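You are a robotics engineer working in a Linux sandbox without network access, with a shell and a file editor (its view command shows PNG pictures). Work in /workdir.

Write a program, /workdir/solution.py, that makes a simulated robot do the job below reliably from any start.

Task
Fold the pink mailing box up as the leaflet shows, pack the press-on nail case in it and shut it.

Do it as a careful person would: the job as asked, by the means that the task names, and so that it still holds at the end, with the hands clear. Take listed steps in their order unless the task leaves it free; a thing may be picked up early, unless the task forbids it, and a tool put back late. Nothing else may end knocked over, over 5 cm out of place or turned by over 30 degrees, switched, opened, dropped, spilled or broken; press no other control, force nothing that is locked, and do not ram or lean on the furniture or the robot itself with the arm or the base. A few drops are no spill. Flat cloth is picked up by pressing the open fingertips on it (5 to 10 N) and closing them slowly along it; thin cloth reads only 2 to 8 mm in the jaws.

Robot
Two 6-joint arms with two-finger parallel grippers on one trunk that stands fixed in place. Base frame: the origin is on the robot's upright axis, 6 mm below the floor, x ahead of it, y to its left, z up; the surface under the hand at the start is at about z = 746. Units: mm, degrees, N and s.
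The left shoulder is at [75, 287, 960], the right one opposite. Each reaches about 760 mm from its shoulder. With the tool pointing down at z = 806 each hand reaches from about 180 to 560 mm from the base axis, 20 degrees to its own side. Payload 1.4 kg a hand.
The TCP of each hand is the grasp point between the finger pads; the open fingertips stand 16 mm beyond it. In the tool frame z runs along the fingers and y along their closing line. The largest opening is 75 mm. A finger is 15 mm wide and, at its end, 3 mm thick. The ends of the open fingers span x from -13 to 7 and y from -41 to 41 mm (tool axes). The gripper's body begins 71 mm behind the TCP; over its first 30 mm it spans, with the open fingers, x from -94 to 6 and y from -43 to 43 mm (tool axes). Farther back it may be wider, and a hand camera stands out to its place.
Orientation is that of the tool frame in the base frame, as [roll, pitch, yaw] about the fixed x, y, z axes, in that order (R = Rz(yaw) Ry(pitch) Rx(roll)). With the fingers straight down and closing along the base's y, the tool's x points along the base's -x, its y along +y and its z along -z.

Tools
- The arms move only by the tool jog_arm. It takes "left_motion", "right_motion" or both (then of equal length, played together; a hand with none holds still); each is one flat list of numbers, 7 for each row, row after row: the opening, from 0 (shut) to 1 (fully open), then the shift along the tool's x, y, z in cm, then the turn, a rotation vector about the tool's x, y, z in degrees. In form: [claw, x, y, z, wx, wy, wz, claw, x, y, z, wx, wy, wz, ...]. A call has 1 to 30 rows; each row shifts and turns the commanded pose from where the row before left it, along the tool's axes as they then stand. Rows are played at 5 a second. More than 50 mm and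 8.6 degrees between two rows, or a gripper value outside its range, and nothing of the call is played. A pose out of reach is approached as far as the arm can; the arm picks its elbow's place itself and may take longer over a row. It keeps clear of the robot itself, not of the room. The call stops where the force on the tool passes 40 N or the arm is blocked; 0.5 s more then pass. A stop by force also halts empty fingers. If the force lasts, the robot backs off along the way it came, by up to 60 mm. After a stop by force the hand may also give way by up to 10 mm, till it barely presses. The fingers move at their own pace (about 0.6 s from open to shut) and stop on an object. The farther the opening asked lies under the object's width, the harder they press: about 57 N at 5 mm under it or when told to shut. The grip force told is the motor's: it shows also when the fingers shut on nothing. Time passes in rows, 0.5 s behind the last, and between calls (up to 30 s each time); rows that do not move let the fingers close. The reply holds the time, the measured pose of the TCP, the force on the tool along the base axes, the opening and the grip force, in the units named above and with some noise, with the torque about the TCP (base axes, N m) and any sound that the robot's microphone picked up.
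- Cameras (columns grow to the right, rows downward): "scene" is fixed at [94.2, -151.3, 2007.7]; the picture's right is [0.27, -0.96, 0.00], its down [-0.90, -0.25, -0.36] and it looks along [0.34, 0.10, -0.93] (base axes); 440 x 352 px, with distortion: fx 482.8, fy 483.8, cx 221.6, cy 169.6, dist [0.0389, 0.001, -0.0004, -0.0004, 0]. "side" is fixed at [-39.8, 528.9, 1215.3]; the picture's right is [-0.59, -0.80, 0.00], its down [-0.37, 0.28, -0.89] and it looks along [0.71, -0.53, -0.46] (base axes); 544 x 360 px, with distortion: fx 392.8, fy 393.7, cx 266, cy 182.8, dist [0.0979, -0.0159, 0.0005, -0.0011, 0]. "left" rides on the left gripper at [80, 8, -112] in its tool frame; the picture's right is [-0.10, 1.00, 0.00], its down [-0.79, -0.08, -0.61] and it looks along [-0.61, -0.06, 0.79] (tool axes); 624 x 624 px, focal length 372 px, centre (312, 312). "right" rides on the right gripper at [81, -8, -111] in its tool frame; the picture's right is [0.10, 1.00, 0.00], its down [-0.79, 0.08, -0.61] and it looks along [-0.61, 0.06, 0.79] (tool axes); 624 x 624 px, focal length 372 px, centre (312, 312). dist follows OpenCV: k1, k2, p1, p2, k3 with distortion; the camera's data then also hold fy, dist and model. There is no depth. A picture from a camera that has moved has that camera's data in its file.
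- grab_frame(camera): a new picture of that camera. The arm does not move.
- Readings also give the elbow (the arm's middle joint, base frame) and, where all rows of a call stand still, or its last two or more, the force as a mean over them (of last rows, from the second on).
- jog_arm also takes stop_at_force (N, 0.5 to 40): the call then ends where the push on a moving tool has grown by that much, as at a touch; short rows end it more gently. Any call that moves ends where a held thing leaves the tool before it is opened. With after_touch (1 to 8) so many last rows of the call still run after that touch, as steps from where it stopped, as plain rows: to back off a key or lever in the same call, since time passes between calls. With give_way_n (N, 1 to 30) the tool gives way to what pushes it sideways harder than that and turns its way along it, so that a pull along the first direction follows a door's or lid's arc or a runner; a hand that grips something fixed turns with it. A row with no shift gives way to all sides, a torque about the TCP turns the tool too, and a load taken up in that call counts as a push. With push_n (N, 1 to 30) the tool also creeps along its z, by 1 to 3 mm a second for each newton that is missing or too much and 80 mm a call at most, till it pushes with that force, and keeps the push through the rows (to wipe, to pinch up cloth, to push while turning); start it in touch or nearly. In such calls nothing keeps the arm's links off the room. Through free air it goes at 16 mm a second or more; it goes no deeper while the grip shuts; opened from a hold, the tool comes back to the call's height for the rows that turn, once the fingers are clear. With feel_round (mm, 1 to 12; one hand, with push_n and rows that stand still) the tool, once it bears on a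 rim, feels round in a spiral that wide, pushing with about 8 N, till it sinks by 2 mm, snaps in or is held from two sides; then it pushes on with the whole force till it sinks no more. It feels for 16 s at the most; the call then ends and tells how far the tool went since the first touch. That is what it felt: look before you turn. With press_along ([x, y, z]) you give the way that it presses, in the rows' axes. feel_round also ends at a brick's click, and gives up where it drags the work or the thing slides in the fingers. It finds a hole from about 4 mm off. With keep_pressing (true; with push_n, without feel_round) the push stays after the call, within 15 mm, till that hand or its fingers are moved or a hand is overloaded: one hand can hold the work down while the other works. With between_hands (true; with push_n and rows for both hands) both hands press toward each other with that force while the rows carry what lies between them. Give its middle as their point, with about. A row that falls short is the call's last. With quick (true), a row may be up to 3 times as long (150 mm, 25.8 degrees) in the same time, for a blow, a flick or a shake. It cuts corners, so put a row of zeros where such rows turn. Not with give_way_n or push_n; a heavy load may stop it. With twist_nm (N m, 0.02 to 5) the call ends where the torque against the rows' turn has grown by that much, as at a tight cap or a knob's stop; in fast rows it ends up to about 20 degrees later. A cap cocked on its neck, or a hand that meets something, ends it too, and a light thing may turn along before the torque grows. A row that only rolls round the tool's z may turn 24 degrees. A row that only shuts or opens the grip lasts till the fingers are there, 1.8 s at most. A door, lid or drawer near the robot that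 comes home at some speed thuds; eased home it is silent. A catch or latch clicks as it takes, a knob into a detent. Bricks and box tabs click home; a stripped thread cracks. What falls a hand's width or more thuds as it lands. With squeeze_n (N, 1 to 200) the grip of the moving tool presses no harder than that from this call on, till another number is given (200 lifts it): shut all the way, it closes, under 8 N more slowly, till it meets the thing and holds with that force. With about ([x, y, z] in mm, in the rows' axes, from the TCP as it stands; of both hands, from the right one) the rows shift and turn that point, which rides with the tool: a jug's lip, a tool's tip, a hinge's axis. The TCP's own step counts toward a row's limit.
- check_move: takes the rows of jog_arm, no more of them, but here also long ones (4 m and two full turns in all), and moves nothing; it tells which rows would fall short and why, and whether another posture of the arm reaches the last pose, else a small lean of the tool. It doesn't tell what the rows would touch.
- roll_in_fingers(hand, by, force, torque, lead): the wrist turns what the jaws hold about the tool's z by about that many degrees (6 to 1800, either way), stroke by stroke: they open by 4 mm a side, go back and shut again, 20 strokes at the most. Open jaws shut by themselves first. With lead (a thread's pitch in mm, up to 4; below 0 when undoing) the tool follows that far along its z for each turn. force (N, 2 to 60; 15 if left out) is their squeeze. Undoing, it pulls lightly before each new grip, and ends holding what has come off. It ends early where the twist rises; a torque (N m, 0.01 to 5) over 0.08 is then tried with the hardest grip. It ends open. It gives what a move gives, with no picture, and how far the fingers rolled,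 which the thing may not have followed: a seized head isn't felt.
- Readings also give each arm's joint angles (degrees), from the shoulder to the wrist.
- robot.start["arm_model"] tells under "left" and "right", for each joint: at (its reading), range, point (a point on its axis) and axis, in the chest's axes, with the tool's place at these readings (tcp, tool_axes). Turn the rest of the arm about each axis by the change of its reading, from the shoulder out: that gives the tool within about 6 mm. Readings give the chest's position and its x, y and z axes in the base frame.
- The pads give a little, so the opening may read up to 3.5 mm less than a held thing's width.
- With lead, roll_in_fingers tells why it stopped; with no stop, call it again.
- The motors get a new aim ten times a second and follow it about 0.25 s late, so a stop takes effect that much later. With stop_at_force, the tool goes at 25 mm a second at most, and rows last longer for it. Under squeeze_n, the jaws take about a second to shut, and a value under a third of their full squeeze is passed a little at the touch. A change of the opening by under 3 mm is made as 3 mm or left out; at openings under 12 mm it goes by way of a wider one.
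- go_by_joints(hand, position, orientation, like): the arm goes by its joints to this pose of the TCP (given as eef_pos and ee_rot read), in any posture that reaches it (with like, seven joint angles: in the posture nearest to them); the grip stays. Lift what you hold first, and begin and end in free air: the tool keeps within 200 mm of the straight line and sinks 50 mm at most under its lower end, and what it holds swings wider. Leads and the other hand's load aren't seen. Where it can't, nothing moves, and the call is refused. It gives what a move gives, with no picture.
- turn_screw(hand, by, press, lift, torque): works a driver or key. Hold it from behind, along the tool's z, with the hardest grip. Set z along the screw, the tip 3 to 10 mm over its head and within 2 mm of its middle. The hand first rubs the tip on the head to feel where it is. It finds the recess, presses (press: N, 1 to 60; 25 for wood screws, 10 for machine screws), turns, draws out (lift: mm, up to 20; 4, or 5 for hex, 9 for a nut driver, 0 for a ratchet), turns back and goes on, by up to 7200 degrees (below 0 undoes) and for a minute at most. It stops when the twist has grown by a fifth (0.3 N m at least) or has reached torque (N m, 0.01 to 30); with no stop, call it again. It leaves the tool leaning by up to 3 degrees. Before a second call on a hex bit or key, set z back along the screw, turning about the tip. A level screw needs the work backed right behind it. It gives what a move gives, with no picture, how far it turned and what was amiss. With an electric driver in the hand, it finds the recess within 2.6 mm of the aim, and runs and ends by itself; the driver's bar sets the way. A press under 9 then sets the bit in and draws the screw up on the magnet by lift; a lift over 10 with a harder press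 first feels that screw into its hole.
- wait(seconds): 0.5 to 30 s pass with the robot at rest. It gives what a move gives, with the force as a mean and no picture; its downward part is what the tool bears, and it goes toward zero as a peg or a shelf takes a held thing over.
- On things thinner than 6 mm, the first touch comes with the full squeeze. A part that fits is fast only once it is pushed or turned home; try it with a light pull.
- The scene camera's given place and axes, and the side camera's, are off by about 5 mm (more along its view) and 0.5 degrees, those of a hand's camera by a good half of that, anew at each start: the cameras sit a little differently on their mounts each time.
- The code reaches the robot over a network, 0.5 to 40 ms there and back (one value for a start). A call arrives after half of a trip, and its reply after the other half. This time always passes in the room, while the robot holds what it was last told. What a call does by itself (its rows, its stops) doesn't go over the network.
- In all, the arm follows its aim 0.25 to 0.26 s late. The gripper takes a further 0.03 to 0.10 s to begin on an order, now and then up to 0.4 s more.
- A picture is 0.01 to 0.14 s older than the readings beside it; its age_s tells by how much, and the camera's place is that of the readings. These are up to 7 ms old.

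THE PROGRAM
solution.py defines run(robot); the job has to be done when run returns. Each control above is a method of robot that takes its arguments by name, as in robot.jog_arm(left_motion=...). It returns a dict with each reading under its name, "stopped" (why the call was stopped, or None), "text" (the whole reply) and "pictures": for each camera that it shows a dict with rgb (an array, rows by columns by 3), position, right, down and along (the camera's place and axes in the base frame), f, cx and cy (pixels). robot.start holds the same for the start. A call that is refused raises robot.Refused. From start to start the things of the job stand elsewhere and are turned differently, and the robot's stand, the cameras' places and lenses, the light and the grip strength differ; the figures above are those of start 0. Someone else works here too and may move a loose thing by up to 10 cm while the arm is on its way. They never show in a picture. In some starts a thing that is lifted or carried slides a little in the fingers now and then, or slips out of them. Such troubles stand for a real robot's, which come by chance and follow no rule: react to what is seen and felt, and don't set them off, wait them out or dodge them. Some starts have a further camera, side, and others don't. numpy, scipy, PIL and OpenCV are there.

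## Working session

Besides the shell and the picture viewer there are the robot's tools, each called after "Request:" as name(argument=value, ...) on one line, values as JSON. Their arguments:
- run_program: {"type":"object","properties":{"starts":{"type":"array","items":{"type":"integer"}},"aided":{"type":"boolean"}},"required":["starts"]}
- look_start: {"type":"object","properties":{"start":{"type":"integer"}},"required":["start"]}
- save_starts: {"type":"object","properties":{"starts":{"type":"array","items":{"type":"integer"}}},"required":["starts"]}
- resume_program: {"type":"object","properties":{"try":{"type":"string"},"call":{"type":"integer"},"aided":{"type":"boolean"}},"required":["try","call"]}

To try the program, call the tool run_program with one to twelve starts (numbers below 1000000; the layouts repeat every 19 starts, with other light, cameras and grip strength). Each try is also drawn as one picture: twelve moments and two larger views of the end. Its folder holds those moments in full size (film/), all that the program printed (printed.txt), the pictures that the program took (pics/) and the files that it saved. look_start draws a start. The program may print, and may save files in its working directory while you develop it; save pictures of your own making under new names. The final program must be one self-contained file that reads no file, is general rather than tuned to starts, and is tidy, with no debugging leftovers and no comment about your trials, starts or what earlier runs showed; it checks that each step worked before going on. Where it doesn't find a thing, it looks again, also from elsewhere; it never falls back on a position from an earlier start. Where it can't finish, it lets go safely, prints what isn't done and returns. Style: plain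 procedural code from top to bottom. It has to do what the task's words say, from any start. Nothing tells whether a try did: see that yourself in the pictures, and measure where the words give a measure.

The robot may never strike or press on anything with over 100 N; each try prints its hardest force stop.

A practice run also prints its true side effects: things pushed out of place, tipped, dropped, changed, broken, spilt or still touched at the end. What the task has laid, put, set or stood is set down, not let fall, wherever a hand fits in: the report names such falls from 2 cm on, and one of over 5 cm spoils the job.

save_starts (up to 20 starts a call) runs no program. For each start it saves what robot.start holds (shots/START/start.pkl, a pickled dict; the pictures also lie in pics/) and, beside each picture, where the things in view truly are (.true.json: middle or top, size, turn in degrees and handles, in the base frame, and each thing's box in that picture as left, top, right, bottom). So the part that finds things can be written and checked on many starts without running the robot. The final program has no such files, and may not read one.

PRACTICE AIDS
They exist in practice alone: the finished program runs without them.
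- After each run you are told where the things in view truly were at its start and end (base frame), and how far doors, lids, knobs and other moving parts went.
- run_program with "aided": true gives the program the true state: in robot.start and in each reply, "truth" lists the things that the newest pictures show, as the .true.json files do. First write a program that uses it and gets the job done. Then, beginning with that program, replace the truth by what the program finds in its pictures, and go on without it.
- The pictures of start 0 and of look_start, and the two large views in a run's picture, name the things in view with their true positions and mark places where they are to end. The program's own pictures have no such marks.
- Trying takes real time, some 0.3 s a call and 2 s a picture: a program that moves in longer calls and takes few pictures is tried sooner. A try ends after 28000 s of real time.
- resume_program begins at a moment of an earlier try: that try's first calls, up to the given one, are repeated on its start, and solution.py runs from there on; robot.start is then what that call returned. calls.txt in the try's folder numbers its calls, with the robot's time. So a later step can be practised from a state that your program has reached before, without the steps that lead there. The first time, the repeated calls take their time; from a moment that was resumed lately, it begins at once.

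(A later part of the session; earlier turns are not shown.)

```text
truly, parts that move: pink mailing box left back ear turns from 90 (shut) to 0 (open) degrees: 0 at the start, -11.1 to 172 on the way, 89.4 at the end; pink mailing box left lid wing turns from 90 (shut) to 0 (open) degrees: 0 at the start, 0 to 172 on the way, 97.7 at the end; pink mailing box back wall turns from 90 (shut) to 0 (open) degrees: -0 at the start, -0.6 to 90.8 on the way, 87.2 at the end; pink mailing box lid turns from 90 (shut) to 0 (open) degrees: 0 at the start, -0.1 to 93.9 on the way, 93.9 at the end; pink mailing box left side turns from 90 (shut) to 0 (open) degrees: 0 at the start, 0 to 139.5 on the way, 89.3 at the end; pink mailing box lid flap turns from 90 (shut) to 0 (open) degrees: 0 at the start, 0 to 122.4 on the way, 85.7 at the end; pink mailing box right lid wing turns from 90 (shut) to 0 (open) degrees: 0 at the start, 0 to 172 on the way, 87.4 at the end; pink mailing box right back ear turns from 90 (shut) to 0 (open) degrees: 0 at the start, -20.9 to 172 on the way, 89.5 at the end
Trouble with packing the case: the case cannot be brought into reach

start 117: the program ran to its end; ended at 1058 s after 497 calls; force stops 0; side effects: none; picture: runs/122_start117/film.png
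truly, at the start (base frame, mm): pink mailing box middle [477.0, 88.0, 735.0], turned 48.0 degrees; press-on nail case middle [662.0, -75.0, 745.0], turned 174.0 degrees; pink mailing box inside top [476.0, 89.0, 737.0], turned 48.0 degrees; pink mailing box lid middle [347.0, 207.0, 735.0], turned to 0.0 degrees (shut 90.0, open 0.0); pink mailing box back wall middle [410.0, 149.0, 735.0], turned to -0.0 degrees (shut 90.0, open 0.0); pink mailing box left lid wing middle [279.0, 136.0, 735.0], turned to 0.0 degrees (shut 90.0, open 0.0); pink mailing box left back ear middle [338.0, 69.0, 735.0], turned to 0.0 degrees (shut 90.0, open 0.0); pink mailing box lid flap middle [287.0, 262.0, 735.0], turned to 0.0 degrees (shut 90.0, open 0.0); pink mailing box right lid wing middle [411.0, 281.0, 735.0], turned to 0.0 degrees (shut 90.0, open 0.0); pink mailing box right back ear middle [483.0, 229.0, 735.0], turned to 0.0 degrees (shut 90.0, open 0.0); pink mailing box left side middle [404.0, 8.0, 735.0], turned to 0.0 degrees (shut 90.0, open 0.0); pink mailing box right side middle [550.0, 168.0, 735.0], turned to 0.0 degrees (shut 90.0, open 0.0); pink mailing box left front ear middle [473.0, -54.0, 735.0], turned to -0.0 degrees (shut 90.0, open 0.0); pink mailing box front wall middle [544.0, 27.0, 735.0], turned to -0.0 degrees (shut 90.0, open 0.0); leaflet middle [535.0, 415.0, 867.0], turned -31.0 degrees; pink mailing box wall top middle [563.0, 10.0, 735.0], turned to -0.0 degrees (shut 90.0, open 0.0)
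truly, at the end (base frame, mm): pink mailing box middle [414.0, -12.0, 735.0], turned 16.0 degrees; press-on nail case middle [413.0, -10.0, 748.0], turned -159.0 degrees; pink mailing box inside top [414.0, -11.0, 737.0], turned 16.0 degrees; leaflet middle [535.0, 415.0, 867.0], turned -31.0 degrees; pink mailing box left front ear middle [376.0, -93.0, 757.0], turned to 89.5 degrees (shut 90.0, open 0.0); pink mailing box wall top middle [433.0, -76.0, 778.0], turned to 91.3 degrees (shut 90.0, open 0.0); pink mailing box front wall middle [434.0, -79.0, 757.0], turned to 89.3 degrees (shut 90.0, open 0.0); pink mailing box inner wall middle [432.0, -72.0, 757.0], turned to 87.8 degrees (shut 90.0, open 0.0); pink mailing box lid flap middle [431.0, -68.0, 758.0], turned to 85.4 degrees (shut 90.0, open 0.0); pink mailing box back wall middle [395.0, 55.0, 757.0], turned to 87.2 degrees (shut 90.0, open 0.0); pink mailing box left side middle [331.0, -37.0, 757.0], turned to 89.5 degrees (shut 90.0, open 0.0); pink mailing box left lid wing middle [336.0, -31.0, 761.0], turned to 97.3 degrees (shut 90.0, open 0.0); pink mailing box left back ear middle [336.0, 33.0, 757.0], turned to 89.3 degrees (shut 90.0, open 0.0); pink mailing box right back ear middle [455.0, 68.0, 757.0], turned to 89.3 degrees (shut 90.0, open 0.0); pink mailing box lid middle [412.0, -6.0, 777.0], turned to 94.1 degrees (shut 90.0, open 0.0); pink mailing box right front ear middle [490.0, -59.0, 757.0], turned to 89.5 degrees (shut 90.0, open 0.0)
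truly, parts that move: pink mailing box lid turns from 90 (shut) to 0 (open) degrees: 0 at the start, 0 to 94.1 on the way, 94.1 at the end; pink mailing box back wall turns from 90 (shut) to 0 (open) degrees: -0 at the start, -0.6 to 90.8 on the way, 87.2 at the end; pink mailing box left lid wing turns from 90 (shut) to 0 (open) degrees: 0 at the start, 0 to 172 on the way, 97.3 at the end; pink mailing box left back ear turns from 90 (shut) to 0 (open) degrees: 0 at the start, -14.1 to 172 on the way, 89.3 at the end; pink mailing box lid flap turns from 90 (shut) to 0 (open) degrees: 0 at the start, 0 to 133.6 on the way, 85.4 at the end; pink mailing box right lid wing turns from 90 (shut) to 0 (open) degrees: 0 at the start, 0 to 172 on the way, 96.5 at the end; pink mailing box right back ear turns from 90 (shut) to 0 (open) degrees: 0 at the start, -23.5 to 172 on the way, 89.3 at the end; pink mailing box left side turns from 90 (shut) to 0 (open) degrees: 0 at the start, 0 to 140.8 on the way, 89.5 at the end
Trouble with making room: it does not look done

start 118: the program ran to its end; ended at 1258 s after 568 calls; force stops 0; side effects: none; picture: runs/122_start118/film.png
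truly, at the start (base frame, mm): pink mailing box middle [437.0, 188.0, 737.0], turned 89.0 degrees; press-on nail case middle [662.0, 37.0, 746.0], turned -99.0 degrees; pink mailing box inside top [435.0, 188.0, 738.0], turned 89.0 degrees; pink mailing box right lid wing middle [259.0, 289.0, 737.0], turned to 0.0 degrees (shut 90.0, open 0.0); pink mailing box right back ear middle [348.0, 297.0, 737.0], turned to 0.0 degrees (shut 90.0, open 0.0); pink mailing box back wall middle [346.0, 190.0, 737.0], turned to -0.0 degrees (shut 90.0, open 0.0); pink mailing box lid middle [260.0, 191.0, 737.0], turned to -0.0 degrees (shut 90.0, open 0.0); pink mailing box lid flap middle [179.0, 192.0, 737.0], turned to 0.0 degrees (shut 90.0, open 0.0); pink mailing box right side middle [438.0, 296.0, 737.0], turned to 0.0 degrees (shut 90.0, open 0.0); pink mailing box left lid wing middle [256.0, 93.0, 737.0], turned to 0.0 degrees (shut 90.0, open 0.0); pink mailing box left back ear middle [345.0, 82.0, 737.0], turned to 0.0 degrees (shut 90.0, open 0.0); pink mailing box left side middle [435.0, 80.0, 737.0], turned to 0.0 degrees (shut 90.0, open 0.0); pink mailing box right front ear middle [531.0, 295.0, 737.0], turned to -0.0 degrees (shut 90.0, open 0.0); pink mailing box front wall middle [528.0, 187.0, 737.0], turned to -0.0 degrees (shut 90.0, open 0.0); pink mailing box wall top middle [552.0, 186.0, 737.0], turned to -0.0 degrees (shut 90.0, open 0.0); pink mailing box inner wall middle [577.0, 186.0, 737.0], turned to 0.0 degrees (shut 90.0, open 0.0)
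truly, at the end (base frame, mm): pink mailing box middle [431.0, 40.0, 737.0], turned 13.0 degrees; press-on nail case middle [429.0, 41.0, 749.0], turned -164.0 degrees; pink mailing box inside top [430.0, 42.0, 738.0], turned 13.0 degrees; pink mailing box left back ear middle [355.0, 91.0, 759.0], turned to 89.4 degrees (shut 90.0, open 0.0); pink mailing box back wall middle [415.0, 109.0, 758.0], turned to 87.2 degrees (shut 90.0, open 0.0); pink mailing box right back ear middle [476.0, 119.0, 759.0], turned to 89.4 degrees (shut 90.0, open 0.0); pink mailing box lid middle [429.0, 47.0, 779.0], turned to 93.6 degrees (shut 90.0, open 0.0); pink mailing box left lid wing middle [352.0, 27.0, 763.0], turned to 98.1 degrees (shut 90.0, open 0.0); pink mailing box left front ear middle [387.0, -37.0, 759.0], turned to 89.5 degrees (shut 90.0, open 0.0); pink mailing box left side middle [346.0, 21.0, 758.0], turned to 89.2 degrees (shut 90.0, open 0.0); pink mailing box wall top middle [446.0, -24.0, 780.0], turned to 87.6 degrees (shut 90.0, open 0.0); pink mailing box front wall middle [446.0, -27.0, 758.0], turned to 89.3 degrees (shut 90.0, open 0.0); pink mailing box right lid wing middle [508.0, 63.0, 763.0], turned to 93.9 degrees (shut 90.0, open 0.0); pink mailing box inner wall middle [445.0, -20.0, 759.0], turned to 91.5 degrees (shut 90.0, open 0.0); pink mailing box lid flap middle [444.0, -16.0, 761.0], turned to 85.9 degrees (shut 90.0, open 0.0); pink mailing box right side middle [515.0, 60.0, 758.0], turned to 89.2 degrees (shut 90.0, open 0.0)
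truly, parts that move: pink mailing box right lid wing turns from 90 (shut) to 0 (open) degrees: 0 at the start, 0 to 172 on the way, 93.9 at the end; pink mailing box right back ear turns from 90 (shut) to 0 (open) degrees: 0 at the start, -5.3 to 172 on the way, 89.4 at the end; pink mailing box back wall turns from 90 (shut) to 0 (open) degrees: -0 at the start, -0.6 to 90.8 on the way, 87.2 at the end; pink mailing box lid turns from 90 (shut) to 0 (open) degrees: -0 at the start, -0 to 93.6 on the way, 93.6 at the end; pink mailing box lid flap turns from 90 (shut) to 0 (open) degrees: 0 at the start, 0 to 122.9 on the way, 85.9 at the end; pink mailing box right side turns from 90 (shut) to 0 (open) degrees: 0 at the start, 0 to 136.8 on the way, 89.2 at the end; pink mailing box left lid wing turns from 90 (shut) to 0 (open) degrees: 0 at the start, 0 to 172 on the way, 98.1 at the end; pink mailing box left back ear turns from 90 (shut) to 0 (open) degrees: 0 at the start, -6.9 to 172 on the way, 89.4 at the end
Trouble with packing the case: the case cannot be brought into reach
Trouble with packing the case: the case cannot be brought into reach
Trouble with packing the case: the case cannot be brought into reach

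start 119: the program ran to its end; ended at 989 s after 468 calls; force stops 0; side effects: none; picture: runs/122_start119/film.png
truly, at the start (base frame, mm): pink mailing box middle [499.0, -32.0, 750.0], turned 17.0 degrees; press-on nail case middle [598.0, -318.0, 759.0], turned 46.0 degrees; pink mailing box inside top [499.0, -31.0, 751.0], turned 17.0 degrees; pink mailing box left lid wing middle [353.0, 111.0, 750.0], turned to 0.0 degrees (shut 90.0, open 0.0); pink mailing box left back ear middle [370.0, 23.0, 750.0], turned to 0.0 degrees (shut 90.0, open 0.0); pink mailing box left side middle [396.0, -64.0, 750.0], turned to 0.0 degrees (shut 90.0, open 0.0); pink mailing box lid middle [448.0, 136.0, 750.0], turned to 0.0 degrees (shut 90.0, open 0.0); pink mailing box back wall middle [473.0, 55.0, 750.0], turned to -0.0 degrees (shut 90.0, open 0.0); pink mailing box lid flap middle [424.0, 214.0, 750.0], turned to 0.0 degrees (shut 90.0, open 0.0); pink mailing box left front ear middle [423.0, -152.0, 750.0], turned to -0.0 degrees (shut 90.0, open 0.0); pink mailing box right lid wing middle [541.0, 168.0, 750.0], turned to 0.0 degrees (shut 90.0, open 0.0); pink mailing box right back ear middle [576.0, 85.0, 750.0], turned to 0.0 degrees (shut 90.0, open 0.0); pink mailing box front wall middle [525.0, -119.0, 750.0], turned to -0.0 degrees (shut 90.0, open 0.0); pink mailing box wall top middle [533.0, -143.0, 750.0], turned to -0.0 degrees (shut 90.0, open 0.0); pink mailing box right side middle [603.0, -1.0, 750.0], turned to 0.0 degrees (shut 90.0, open 0.0); pink mailing box inner wall middle [540.0, -166.0, 750.0], turned to 0.0 degrees (shut 90.0, open 0.0)
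truly, at the end (base frame, mm): pink mailing box middle [417.0, -13.0, 750.0], turned 15.0 degrees; press-on nail case middle [409.0, -11.0, 762.0], turned 16.0 degrees; pink mailing box inside top [417.0, -11.0, 751.0], turned 15.0 degrees; pink mailing box left front ear middle [377.0, -92.0, 771.0], turned to 89.5 degrees (shut 90.0, open 0.0); pink mailing box wall top middle [435.0, -76.0, 793.0], turned to 91.2 degrees (shut 90.0, open 0.0); pink mailing box front wall middle [436.0, -79.0, 771.0], turned to 89.3 degrees (shut 90.0, open 0.0); pink mailing box inner wall middle [434.0, -73.0, 771.0], turned to 87.9 degrees (shut 90.0, open 0.0); pink mailing box back wall middle [399.0, 55.0, 771.0], turned to 87.2 degrees (shut 90.0, open 0.0); pink mailing box lid flap middle [433.0, -68.0, 771.0], turned to 84.9 degrees (shut 90.0, open 0.0); pink mailing box left side middle [334.0, -35.0, 771.0], turned to 89.5 degrees (shut 90.0, open 0.0); pink mailing box left back ear middle [340.0, 35.0, 771.0], turned to 89.3 degrees (shut 90.0, open 0.0); pink mailing box left lid wing middle [339.0, -29.0, 775.0], turned to 97.9 degrees (shut 90.0, open 0.0); pink mailing box right back ear middle [460.0, 67.0, 771.0], turned to 89.3 degrees (shut 90.0, open 0.0); pink mailing box lid middle [416.0, -6.0, 791.0], turned to 94.7 degrees (shut 90.0, open 0.0); pink mailing box right front ear middle [492.0, -61.0, 771.0], turned to 89.5 degrees (shut 90.0, open 0.0); pink mailing box right lid wing middle [494.0, 13.0, 774.0], turned to 96.2 degrees (shut 90.0, open 0.0)
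truly, parts that move: pink mailing box left lid wing turns from 90 (shut) to 0 (open) degrees: 0 at the start, 0 to 172 on the way, 97.9 at the end; pink mailing box left back ear turns from 90 (shut) to 0 (open) degrees: 0 at the start, -23.9 to 172 on the way, 89.3 at the end; pink mailing box left side turns from 90 (shut) to 0 (open) degrees: 0 at the start, 0 to 144.8 on the way, 89.5 at the end; pink mailing box lid turns from 90 (shut) to 0 (open) degrees: 0 at the start, -0.1 to 94.7 on the way, 94.7 at the end; pink mailing box back wall turns from 90 (shut) to 0 (open) degrees: -0 at the start, -0.5 to 90.7 on the way, 87.2 at the end; pink mailing box lid flap turns from 90 (shut) to 0 (open) degrees: 0 at the start, 0 to 122.6 on the way, 84.9 at the end; pink mailing box left front ear turns from 90 (shut) to 0 (open) degrees: -0 at the start, -24 to 172 on the way, 89.5 at the end; pink mailing box right lid wing turns from 90 (shut) to 0 (open) degrees: 0 at the start, 0 to 172 on the way, 96.2 at the end

start 120: the program ran to its end; ended at 971 s after 458 calls; force stops 0; side effects: none; picture: runs/122_start120/film.png
truly, at the start (base frame, mm): pink mailing box middle [379.0, 115.0, 739.0], turned -142.0 degrees; press-on nail case middle [594.0, -145.0, 748.0], turned -158.0 degrees; pink mailing box inside top [380.0, 114.0, 740.0], turned -142.0 degrees; pink mailing box front wall middle [323.0, 187.0, 739.0], turned to -0.0 degrees (shut 90.0, open 0.0); pink mailing box wall top middle [307.0, 206.0, 739.0], turned to -0.0 degrees (shut 90.0, open 0.0); pink mailing box inner wall middle [292.0, 225.0, 739.0], turned to 0.0 degrees (shut 90.0, open 0.0); pink mailing box right front ear middle [237.0, 121.0, 739.0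], turned to -0.0 degrees (shut 90.0, open 0.0); pink mailing box right side middle [294.0, 48.0, 739.0], turned to 0.0 degrees (shut 90.0, open 0.0); pink mailing box left front ear middle [406.0, 255.0, 739.0], turned to -0.0 degrees (shut 90.0, open 0.0); pink mailing box left side middle [464.0, 182.0, 739.0], turned to 0.0 degrees (shut 90.0, open 0.0); pink mailing box back wall middle [435.0, 44.0, 739.0], turned to -0.0 degrees (shut 90.0, open 0.0); pink mailing box right back ear middle [350.0, -22.0, 739.0], turned to 0.0 degrees (shut 90.0, open 0.0); pink mailing box left back ear middle [520.0, 112.0, 739.0], turned to 0.0 degrees (shut 90.0, open 0.0); leaflet middle [526.0, 402.0, 870.0], turned -35.0 degrees; pink mailing box lid middle [488.0, -23.0, 739.0], turned to 0.0 degrees (shut 90.0, open 0.0); pink mailing box right lid wing middle [413.0, -86.0, 739.0], turned to 0.0 degrees (shut 90.0, open 0.0)
truly, at the end (base frame, mm): pink mailing box middle [422.0, -20.0, 739.0], turned 14.0 degrees; press-on nail case middle [418.0, -17.0, 751.0], turned -165.0 degrees; pink mailing box inside top [421.0, -19.0, 740.0], turned 14.0 degrees; leaflet middle [526.0, 402.0, 870.0], turned -35.0 degrees; pink mailing box left front ear middle [380.0, -99.0, 761.0], turned to 89.5 degrees (shut 90.0, open 0.0); pink mailing box wall top middle [438.0, -84.0, 782.0], turned to 87.9 degrees (shut 90.0, open 0.0); pink mailing box front wall middle [439.0, -88.0, 760.0], turned to 89.3 degrees (shut 90.0, open 0.0); pink mailing box inner wall middle [437.0, -81.0, 761.0], turned to 91.1 degrees (shut 90.0, open 0.0); pink mailing box lid flap middle [436.0, -76.0, 762.0], turned to 85.5 degrees (shut 90.0, open 0.0); pink mailing box left side middle [338.0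, -42.0, 760.0], turned to 89.3 degrees (shut 90.0, open 0.0); pink mailing box left lid wing middle [343.0, -35.0, 764.0], turned to 98.1 degrees (shut 90.0, open 0.0); pink mailing box back wall middle [405.0, 48.0, 760.0], turned to 87.2 degrees (shut 90.0, open 0.0); pink mailing box left back ear middle [345.0, 28.0, 760.0], turned to 89.4 degrees (shut 90.0, open 0.0); pink mailing box right back ear middle [466.0, 59.0, 760.0], turned to 89.4 degrees (shut 90.0, open 0.0); pink mailing box lid middle [420.0, -13.0, 780.0], turned to 94.1 degrees (shut 90.0, open 0.0); pink mailing box right front ear middle [496.0, -70.0, 761.0], turned to 89.5 degrees (shut 90.0, open 0.0)
truly, parts that move: pink mailing box front wall turns from 90 (shut) to 0 (open) degrees: -0 at the start, -0.2 to 91.5 on the way, 89.3 at the end; pink mailing box wall top turns from 90 (shut) to 0 (open) degrees: -0 at the start, -0.2 to 91.7 on the way, 87.9 at the end; pink mailing box inner wall turns from 90 (shut) to 0 (open) degrees: 0 at the start, -0.1 to 127.4 on the way, 91.1 at the end; pink mailing box right front ear turns from 90 (shut) to 0 (open) degrees: -0 at the start, -5.9 to 172 on the way, 89.5 at the end; pink mailing box right side turns from 90 (shut) to 0 (open) degrees: 0 at the start, 0 to 137 on the way, 89.3 at the end; pink mailing box left front ear turns from 90 (shut) to 0 (open) degrees: -0 at the start, -11 to 172 on the way, 89.5 at the end; pink mailing box left side turns from 90 (shut) to 0 (open) degrees: 0 at the start, 0 to 139.6 on the way, 89.3 at the end; pink mailing box back wall turns from 90 (shut) to 0 (open) degrees: -0 at the start, -0.6 to 90.7 on the way, 87.2 at the end

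start 121: the program ran to its end; ended at 1281 s after 578 calls; force stops 0; side effects: none; picture: runs/122_start121/film.png
truly, at the start (base frame, mm): pink mailing box middle [517.0, 9.0, 734.0], turned 48.0 degrees; press-on nail case middle [643.0, -288.0, 744.0], turned -94.0 degrees; pink mailing box inside top [515.0, 11.0, 736.0], turned 48.0 degrees; pink mailing box lid flap middle [325.0, 182.0, 734.0], turned to 0.0 degrees (shut 90.0, open 0.0); pink mailing box left lid wing middle [318.0, 56.0, 734.0], turned to 0.0 degrees (shut 90.0, open 0.0); pink mailing box lid middle [386.0, 127.0, 734.0], turned to 0.0 degrees (shut 90.0, open 0.0); pink mailing box back wall middle [449.0, 70.0, 734.0], turned to -0.0 degrees (shut 90.0, open 0.0); pink mailing box left back ear middle [377.0, -10.0, 734.0], turned to 0.0 degrees (shut 90.0, open 0.0); pink mailing box right lid wing middle [449.0, 202.0, 734.0], turned to 0.0 degrees (shut 90.0, open 0.0); pink mailing box right back ear middle [522.0, 150.0, 734.0], turned to 0.0 degrees (shut 90.0, open 0.0); pink mailing box left side middle [444.0, -71.0, 734.0], turned to 0.0 degrees (shut 90.0, open 0.0); pink mailing box right side middle [589.0, 90.0, 734.0], turned to 0.0 degrees (shut 90.0, open 0.0); pink mailing box front wall middle [584.0, -51.0, 734.0], turned to -0.0 degrees (shut 90.0, open 0.0); pink mailing box left front ear middle [513.0, -133.0, 734.0], turned to -0.0 degrees (shut 90.0, open 0.0); pink mailing box wall top middle [602.0, -68.0, 734.0], turned to -0.0 degrees (shut 90.0, open 0.0); pink mailing box right front ear middle [658.0, 28.0, 734.0], turned to -0.0 degrees (shut 90.0, open 0.0)
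truly, at the end (base frame, mm): pink mailing box middle [425.0, 0.0, 734.0], turned 16.0 degrees; press-on nail case middle [420.0, 0.0, 747.0], turned -162.0 degrees; pink mailing box inside top [425.0, 2.0, 736.0], turned 16.0 degrees; pink mailing box left front ear middle [386.0, -79.0, 756.0], turned to 89.5 degrees (shut 90.0, open 0.0); pink mailing box back wall middle [406.0, 68.0, 756.0], turned to 87.2 degrees (shut 90.0, open 0.0); pink mailing box left back ear middle [347.0, 47.0, 756.0], turned to 89.3 degrees (shut 90.0, open 0.0); pink mailing box wall top middle [443.0, -63.0, 778.0], turned to 90.6 degrees (shut 90.0, open 0.0); pink mailing box right back ear middle [467.0, 81.0, 756.0], turned to 89.7 degrees (shut 90.0, open 0.0); pink mailing box front wall middle [444.0, -66.0, 756.0], turned to 89.3 degrees (shut 90.0, open 0.0); pink mailing box inner wall middle [442.0, -60.0, 756.0], turned to 88.4 degrees (shut 90.0, open 0.0); pink mailing box left side middle [342.0, -24.0, 756.0], turned to 89.4 degrees (shut 90.0, open 0.0); pink mailing box lid flap middle [441.0, -55.0, 758.0], turned to 85.8 degrees (shut 90.0, open 0.0); pink mailing box left lid wing middle [347.0, -17.0, 760.0], turned to 97.7 degrees (shut 90.0, open 0.0); pink mailing box lid middle [423.0, 7.0, 776.0], turned to 93.7 degrees (shut 90.0, open 0.0); pink mailing box right front ear middle [500.0, -47.0, 756.0], turned to 89.5 degrees (shut 90.0, open 0.0); pink mailing box right lid wing middle [502.0, 27.0, 760.0], turned to 92.4 degrees (shut 90.0, open 0.0)
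truly, parts that move: pink mailing box lid flap turns from 90 (shut) to 0 (open) degrees: 0 at the start, 0 to 119.8 on the way, 85.8 at the end; pink mailing box left lid wing turns from 90 (shut) to 0 (open) degrees: 0 at the start, 0 to 172 on the way, 97.7 at the end; pink mailing box lid turns from 90 (shut) to 0 (open) degrees: 0 at the start, 0 to 93.7 on the way, 93.7 at the end; pink mailing box back wall turns from 90 (shut) to 0 (open) degrees: -0 at the start, -0.6 to 90.7 on the way, 87.2 at the end; pink mailing box left back ear turns from 90 (shut) to 0 (open) degrees: 0 at the start, -17 to 172 on the way, 89.3 at the end; pink mailing box right lid wing turns from 90 (shut) to 0 (open) degrees: 0 at the start, 0 to 172 on the way, 92.4 at the end; pink mailing box right back ear turns from 90 (shut) to 0 (open) degrees: 0 at the start, -6.5 to 172 on the way, 89.7 at the end; pink mailing box left side turns from 90 (shut) to 0 (open) degrees: 0 at the start, 0 to 142.1 on the way, 89.4 at the end
Trouble with packing the case: the case cannot be brought into reach
Trouble with packing the case: the case cannot be brought into reach
Trouble with packing the case: the case cannot be brought into reach

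start 122: the program ran to its end; ended at 1034 s after 490 calls; force stops 1, the hardest at 40 N; side effects: none; picture: runs/122_start122/film.png
truly, at the start (base frame, mm): pink mailing box middle [404.0, 152.0, 746.0], turned 61.0 degrees; press-on nail case middle [563.0, -47.0, 756.0], turned -124.0 degrees; pink mailing box inside top [403.0, 153.0, 748.0], turned 61.0 degrees; pink mailing box back wall middle [325.0, 196.0, 746.0], turned to -0.0 degrees (shut 90.0, open 0.0); pink mailing box lid middle [250.0, 237.0, 746.0], turned to 0.0 degrees (shut 90.0, open 0.0); pink mailing box right back ear middle [377.0, 290.0, 746.0], turned to 0.0 degrees (shut 90.0, open 0.0); pink mailing box right lid wing middle [295.0, 324.0, 746.0], turned to 0.0 degrees (shut 90.0, open 0.0); pink mailing box right side middle [456.0, 247.0, 746.0], turned to 0.0 degrees (shut 90.0, open 0.0); pink mailing box left back ear middle [273.0, 101.0, 746.0], turned to 0.0 degrees (shut 90.0, open 0.0); pink mailing box left lid wing middle [200.0, 152.0, 746.0], turned to 0.0 degrees (shut 90.0, open 0.0); pink mailing box lid flap middle [179.0, 276.0, 746.0], turned to 0.0 degrees (shut 90.0, open 0.0); pink mailing box left side middle [352.0, 57.0, 746.0], turned to 0.0 degrees (shut 90.0, open 0.0); pink mailing box front wall middle [484.0, 108.0, 746.0], turned to -0.0 degrees (shut 90.0, open 0.0); pink mailing box right front ear middle [537.0, 202.0, 746.0], turned to -0.0 degrees (shut 90.0, open 0.0); pink mailing box wall top middle [505.0, 96.0, 746.0], turned to -0.0 degrees (shut 90.0, open 0.0); pink mailing box left front ear middle [433.0, 12.0, 746.0], turned to -0.0 degrees (shut 90.0, open 0.0)
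truly, at the end (base frame, mm): pink mailing box middle [437.0, -7.0, 746.0], turned 16.0 degrees; press-on nail case middle [429.0, -7.0, 759.0], turned -164.0 degrees; pink mailing box inside top [436.0, -5.0, 748.0], turned 16.0 degrees; pink mailing box left front ear middle [398.0, -86.0, 768.0], turned to 89.5 degrees (shut 90.0, open 0.0); leaflet middle [587.0, 396.0, 878.0], turned -52.0 degrees; pink mailing box wall top middle [455.0, -70.0, 789.0], turned to 89.9 degrees (shut 90.0, open 0.0); pink mailing box back wall middle [417.0, 61.0, 768.0], turned to 87.3 degrees (shut 90.0, open 0.0); pink mailing box left back ear middle [359.0, 39.0, 768.0], turned to 89.4 degrees (shut 90.0, open 0.0); pink mailing box front wall middle [456.0, -73.0, 768.0], turned to 89.3 degrees (shut 90.0, open 0.0); pink mailing box left side middle [354.0, -31.0, 768.0], turned to 89.5 degrees (shut 90.0, open 0.0); pink mailing box inner wall middle [454.0, -66.0, 768.0], turned to 89.1 degrees (shut 90.0, open 0.0); pink mailing box left lid wing middle [359.0, -24.0, 771.0], turned to 97.2 degrees (shut 90.0, open 0.0); pink mailing box lid flap middle [453.0, -62.0, 767.0], turned to 84.6 degrees (shut 90.0, open 0.0); pink mailing box right back ear middle [478.0, 74.0, 768.0], turned to 89.3 degrees (shut 90.0, open 0.0); pink mailing box lid middle [435.0, 0.0, 787.0], turned to 95.0 degrees (shut 90.0, open 0.0); pink mailing box right front ear middle [512.0, -53.0, 768.0], turned to 89.5 degrees (shut 90.0, open 0.0)
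truly, parts that move: pink mailing box back wall turns from 90 (shut) to 0 (open) degrees: -0 at the start, -0.5 to 90.7 on the way, 87.3 at the end; pink mailing box lid turns from 90 (shut) to 0 (open) degrees: 0 at the start, -0.1 to 95 on the way, 95 at the end; pink mailing box right back ear turns from 90 (shut) to 0 (open) degrees: 0 at the start, -10.2 to 172 on the way, 89.3 at the end; pink mailing box right lid wing turns from 90 (shut) to 0 (open) degrees: 0 at the start, 0 to 172 on the way, 95.9 at the end; pink mailing box right side turns from 90 (shut) to 0 (open) degrees: 0 at the start, 0 to 138.9 on the way, 89.6 at the end; pink mailing box left back ear turns from 90 (shut) to 0 (open) degrees: 0 at the start, -8.3 to 172 on the way, 89.4 at the end; pink mailing box left lid wing turns from 90 (shut) to 0 (open) degrees: 0 at the start, 0 to 172 on the way, 97.2 at the end; pink mailing box lid flap turns from 90 (shut) to 0 (open) degrees: 0 at the start, 0 to 123.4 on the way, 84.6 at the end
Trouble with the left hand's survey: left hand, stopped in row 2 (left hand): the force on the tool passed its limit at 40 N (the readings are from after the stop); the commanded pose is now the measured one

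start 123: the program ran to its end; ended at 1015 s after 492 calls; force stops 0; side effects: none; picture: runs/122_start123/film.png
truly, at the start (base frame, mm): pink mailing box middle [426.0, -8.0, 732.0], turned 30.0 degrees; press-on nail case middle [610.0, -260.0, 741.0], turned 13.0 degrees; pink mailing box inside top [425.0, -6.0, 733.0], turned 30.0 degrees; teal towel middle [423.0, 582.0, 759.0], its own corners [[325.0, 667.0, 731.0], [441.0, 582.0, 731.0], [557.0, 582.0, 731.0], [366.0, 616.0, 795.0]], 17% lying open; pink mailing box lid flap middle [297.0, 215.0, 732.0], turned to 0.0 degrees (shut 90.0, open 0.0); pink mailing box right lid wing middle [421.0, 196.0, 732.0], turned to 0.0 degrees (shut 90.0, open 0.0); pink mailing box lid middle [337.0, 145.0, 732.0], turned to 0.0 degrees (shut 90.0, open 0.0); pink mailing box left lid wing middle [251.0, 98.0, 732.0], turned to 0.0 degrees (shut 90.0, open 0.0); pink mailing box right back ear middle [474.0, 124.0, 732.0], turned to 0.0 degrees (shut 90.0, open 0.0); pink mailing box back wall middle [380.0, 71.0, 732.0], turned to -0.0 degrees (shut 90.0, open 0.0)
truly, at the end (base frame, mm): pink mailing box middle [414.0, 1.0, 732.0], turned 16.0 degrees; press-on nail case middle [412.0, 3.0, 744.0], turned 16.0 degrees; pink mailing box inside top [414.0, 2.0, 733.0], turned 16.0 degrees; pink mailing box left front ear middle [376.0, -79.0, 754.0], turned to 89.5 degrees (shut 90.0, open 0.0); pink mailing box back wall middle [394.0, 68.0, 753.0], turned to 87.1 degrees (shut 90.0, open 0.0); pink mailing box wall top middle [433.0, -63.0, 775.0], turned to 89.4 degrees (shut 90.0, open 0.0); pink mailing box left back ear middle [336.0, 46.0, 753.0], turned to 89.3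 degrees (shut 90.0, open 0.0); pink mailing box right back ear middle [455.0, 81.0, 753.0], turned to 89.3 degrees (shut 90.0, open 0.0); pink mailing box front wall middle [434.0, -66.0, 753.0], turned to 89.3 degrees (shut 90.0, open 0.0); pink mailing box inner wall middle [432.0, -59.0, 754.0], turned to 89.6 degrees (shut 90.0, open 0.0); pink mailing box lid flap middle [430.0, -55.0, 756.0], turned to 85.8 degrees (shut 90.0, open 0.0); pink mailing box left side middle [331.0, -24.0, 753.0], turned to 89.5 degrees (shut 90.0, open 0.0); pink mailing box left lid wing middle [336.0, -18.0, 758.0], turned to 96.4 degrees (shut 90.0, open 0.0); pink mailing box lid middle [412.0, 7.0, 774.0], turned to 93.7 degrees (shut 90.0, open 0.0); teal towel middle [423.0, 582.0, 759.0], its own corners [[325.0, 667.0, 731.0], [441.0, 582.0, 731.0], [557.0, 582.0, 731.0], [366.0, 616.0, 795.0]], 17% lying open; pink mailing box right front ear middle [490.0, -46.0, 753.0], turned to 89.5 degrees (shut 90.0, open 0.0)
truly, parts that move: pink mailing box lid flap turns from 90 (shut) to 0 (open) degrees: 0 at the start, 0 to 121.2 on the way, 85.8 at the end; pink mailing box right lid wing turns from 90 (shut) to 0 (open) degrees: 0 at the start, 0 to 172 on the way, 94 at the end; pink mailing box lid turns from 90 (shut) to 0 (open) degrees: 0 at the start, 0 to 93.7 on the way, 93.7 at the end; pink mailing box left lid wing turns from 90 (shut) to 0 (open) degrees: 0 at the start, 0 to 172 on the way, 96.4 at the end; pink mailing box right back ear turns from 90 (shut) to 0 (open) degrees: 0 at the start, -23.2 to 172 on the way, 89.3 at the end; pink mailing box back wall turns from 90 (shut) to 0 (open) degrees: -0 at the start, -0.6 to 90.7 on the way, 87.1 at the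 end; pink mailing box left back ear turns from 90 (shut) to 0 (open) degrees: 0 at the start, -12.9 to 172 on the way, 89.3 at the end; pink mailing box right side turns from 90 (shut) to 0 (open) degrees: 0 at the start, 0 to 144.3 on the way, 89.7 at the end
```

```bash
cd /workdir && cmp solution.py final.py && wc -l solution.py && ls runs | tail -12 && cat src/g_case.py
```

```text
1681 solution.py
121_start87
121_start9
122_start114
122_start115
122_start116
122_start117
122_start118
122_start119
122_start120
122_start121
122_start122
122_start123


# ---------------------------------------------------------------- the case

GRIP = vec(0, 0, 8)  # where the fingertips go, in the case's frame


def note_case(case):
    """Keep the case's pose, and leave it out of the looks at the box."""
    p = seen_from_box(case, ZERO)[0]
    S.case, S.packed = case, abs(p[0]) < 45 and abs(p[1]) < 45 and S.angle['front'] > 80
    origin, axes = frame_of(case)
    S.cargo = [] if S.packed else [origin + block((-.5, .5), (-.5, .5), (0, 1)) * (CASE + 4) @ axes.T]


def locate_case(*cams):
    """Find the case in these pictures or else in new ones, passing over places where a near look has missed it."""
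    for cam in itertools.chain(cams, pictures_of_table()):
        case = find_case(cam, *WORKSPACE)
        if case is not None and all(norm(case[:2] - spot) > 20 for spot in S.missed):
            return note_case(case)
    S.missed = []
    raise Balked('the case is nowhere to be seen')


def hover_over_case(hand, p, R, opening):
    """Go to a pose in the case's frame, till a look from there shows the case where it is expected."""
    park(OTHER[hand])
    for move in (travel, go, go, go):
        move(hand, *seen_from_box(S.case, p, R), opening)
        case = find_case(picture(hand), S.case[:2], 190)
        S.missed = [*S.missed, S.case[:2]] if case is None else []
        need(case is not None, 'the case is not where it was')
        case[2] = S.case[2] + wrap(case[2] - S.case[2], 180)
        shift = case - S.case
        note_case(case)
        print('  case', hand[0], '%.2f' % S.dev.score, shift, S.dev.case_error())  #dev
        if norm(shift) < 15:
            return
        need(posture(hand, *seen_from_box(case, p, R))[1] > 0, 'the case has moved out of reach')
    raise Balked('the case does not keep still')


def grip_ways():
    return [(hand, R, abs(fan) / 8 + abs(a) / 2, [(GRIP, R), (GRIP + 55 * UP, R)]) for hand in HANDS
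            for fan in range(-40, 41, 10) for a in (0, 6, -6) for flip in (1, -1) for R in [lean(90, a, fan, flip)]]


def shift_case(keep_clear, reach):
    """Slide the case away from these points, and if asked into reach.  False if it lies well as it is."""
    spots = frame_of(S.case)[0] + block(range(-200, 201, 10), range(-200, 201, 10), [0])
    offsets = np.abs((keep_clear - spots[:, None]) @ rz(S.case[2]))[..., :2] - CASE[:2] / 2
    lack = (25 - offsets.max(-1).min(-1)).clip(0)
    for normal, offset in S.edges:
        lack += (min(offset + 80, S.case[:2] @ normal) - spots[:, :2] @ normal).clip(0)
    if reach:
        lack += (5 - rate(grip_ways(), spots, rz(S.case[2])).max(0)).clip(0)
    if lack[len(spots) // 2] < 4:
        return False
    spot = spots[(10 * cv2.blur(lack.reshape(41, 41), (5, 5)).ravel() + norm(spots[:, :2] - S.case[:2])).argmin()]

    def stations():
        return np.linspace(S.case, [*spot[:2], S.case[2]], int(norm(spot[:2] - S.case[:2]) / 12) + 2)

    p = (CASE[2] - 2) * UP
    ways = [(hand, R, a / 8, [(p, R)]) for hand in HANDS for out in range(0, 360, 15)
            for a in (0, 20, 32, 42, 50) for flip in (1, -1) for R in [lean(out, a, 0, flip)]]
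    hand, R, count = longest_way(ways, stations())
    print('  shift case', S.case, spot, hand, count, R[:, 2])  #dev
    need(count > 1, 'the case is out of reach')
    hover_over_case(hand, p + 45 * UP, R, 75)
    poses = [seen_from_box(station, p, R) for station in stations()[:count]]
    path(hand, opening=0, wait=3)
    path(hand, poses[0][0] + 4 * UP, poses[0][1], mm=8)
    path(hand, *poses[0], force=-4 * UP, rows=4)
    for pose in poses + 2 * poses[-1:]:
        path(hand, *pose, force=-4 * UP, rows=1)
    path(hand, rows=2, wait=1)
    go(hand, poses[-1][0] + 50 * UP)
    locate_case()
    return True


def clear_the_table():
    """Get the case out of the way of the blank and of the hands that fold it."""
    locate_case()
    start = S.x[BOX][[0, 1, 3]]
    start[2] = HOME[2] + wrap(start[2] - HOME[2])
    blank = SAMPLES[::8, 1:4] * [1, 1, 0] - MIDDLE
    middles = np.linspace(start + rz(start[2]) @ MIDDLE, HOME + rz(HOME[2]) @ MIDDLE, 12)
    swept = [frame_of(pose)[0] + blank @ rz(pose[2]).T for pose in middles]
    hands = frame_of(HOME)[0] + block((-110, -60, -10), (-180, -230), [0]) @ rz(HOME[2]).T
    return not all(shift_case(np.concatenate(swept + [hands]), False) for _ in range(2))


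def pack_case():
    """Take the case across its width and set it down in the middle of the box."""
    locate_case()
    if S.packed:
        return True
    card = place(frames(S.angle, *box()), SAMPLES[::5, 0].astype(int), SAMPLES[::5, 1:4] * [1, 1, 0])
    need(not all(shift_case(card, True) for _ in range(3)), 'the case cannot be brought into reach')
    ways, (o, B) = grip_ways(), box()
    inside = np.array([rate(ways, o, B @ rz(turn)) for turn in (0, 180)])
    best = np.minimum(rate(ways, *frame_of(S.case)), inside.max(0) + 3).argmax()
    hand, R = ways[best][:2]
    grip = GRIP + R @ [0, 0, 6] * [1, 1, 0]
    hover_over_case(hand, grip + 32 * UP, R, 75)
    p, turn = seen_from_box(S.case, grip)[0], rz(180 * inside[:, best].argmax())
    path(hand, *seen_from_box(S.case, grip + 24 * UP, R))
    path(hand, p, mm=10, wait=1)
    go(hand, opening=0, wait=5, squeeze=20)
    need(abs(width(hand) - CASE[1]) < 6, 'the case is not in the fingers')
    S.cargo, S.carrier, goal = [], hand, turn @ grip + [0, 6, CARD]
    lift = 55 if p[1] < 70 else 150  # over the walls, or over the raised lid
    path(hand, p + (lift + CARD) * UP, mm=20)
    path(hand, goal + lift * UP, turn @ R, mm=25)
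    path(hand, goal, mm=10)
    go(hand, goal, force=-3 * UP, rows=2, wait=1)
    need(at(hand)[2] < goal[2] + 10, 'the case does not go down into the box')
    S.carrier = None
    path(hand, opening=72, rows=2, wait=3)
    go(hand, goal + 70 * UP, mm=20)
    loosen(3, 1)
    locate_case(picture(hand))
    print('  packed %.2f' % S.dev.score, seen_from_box(S.case, ZERO)[0], S.dev.case_error())  #dev
    return S.packed
```

```bash
cd /workdir && ls runs/122_start118 runs/122_start118/film && cat runs/122_start118/printed.txt && ls runs/122_start118/pics | wc -l && cat cl.py mont.py
```

```text
runs/122_start118:
calls.txt
film
film.png
pics
printed.txt
solution.py

runs/122_start118/film:
00_0s.png
01_65s.png
02_129s.png
03_213s.png
04_332s.png
05_523s.png
06_806s.png
07_921s.png
08_969s.png
09_1031s.png
10_1099s.png
11_1258s.png
Trouble with packing the case: the case cannot be brought into reach
Trouble with packing the case: the case cannot be brought into reach
Trouble with packing the case: the case cannot be brought into reach
252
import numpy as np,sys
L=[l.split() for l in open('runs/%s/calls.txt'%sys.argv[1])]
t=np.array([float(l[1]) for l in L]); dt=np.diff(t,prepend=0)
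print(' '.join(('%s:'%L[k][0] if int(L[k][0])%5==0 or L[k][3][:2]=='go' else '')+('%.1f'%dt[k] if L[k][3]=='jog_arm' else L[k][3][:2]) for k in range(int(sys.argv[2]),min(len(L),int(sys.argv[3])))))
import sys,cv2,numpy as np,glob,os
# mont.py out cols scale files...
def mont(files,out,cols=3,scale=1.0,rot=False,crop=None,label=True):
    ims=[]
    for f in files:
        im=cv2.imread(f) if isinstance(f,str) else f.copy()
        if crop: im=im[crop[1]:crop[3],crop[0]:crop[2]]
        if rot: im=im[::-1,::-1].copy()
        im=cv2.resize(im,None,fx=scale,fy=scale,interpolation=cv2.INTER_CUBIC if scale>1 else cv2.INTER_AREA)
        if label and isinstance(f,str): cv2.putText(im,os.path.basename(f)[:-4],(3,14),0,0.5,(0,255,255),1)
        ims.append(im)
    H=max(i.shape[0] for i in ims); W=max(i.shape[1] for i in ims)
    ims=[np.pad(i,((0,H-i.shape[0]),(0,W-i.shape[1]),(0,0))) for i in ims]
    while len(ims)%cols: ims.append(np.zeros_like(ims[0]))
    cv2.imwrite(out,np.vstack([np.hstack(ims[i:i+cols]) for i in range(0,len(ims),cols)]))
if __name__=='__main__':
    mont(sys.argv[4:],sys.argv[1],int(sys.argv[2]),float(sys.argv[3]))
```

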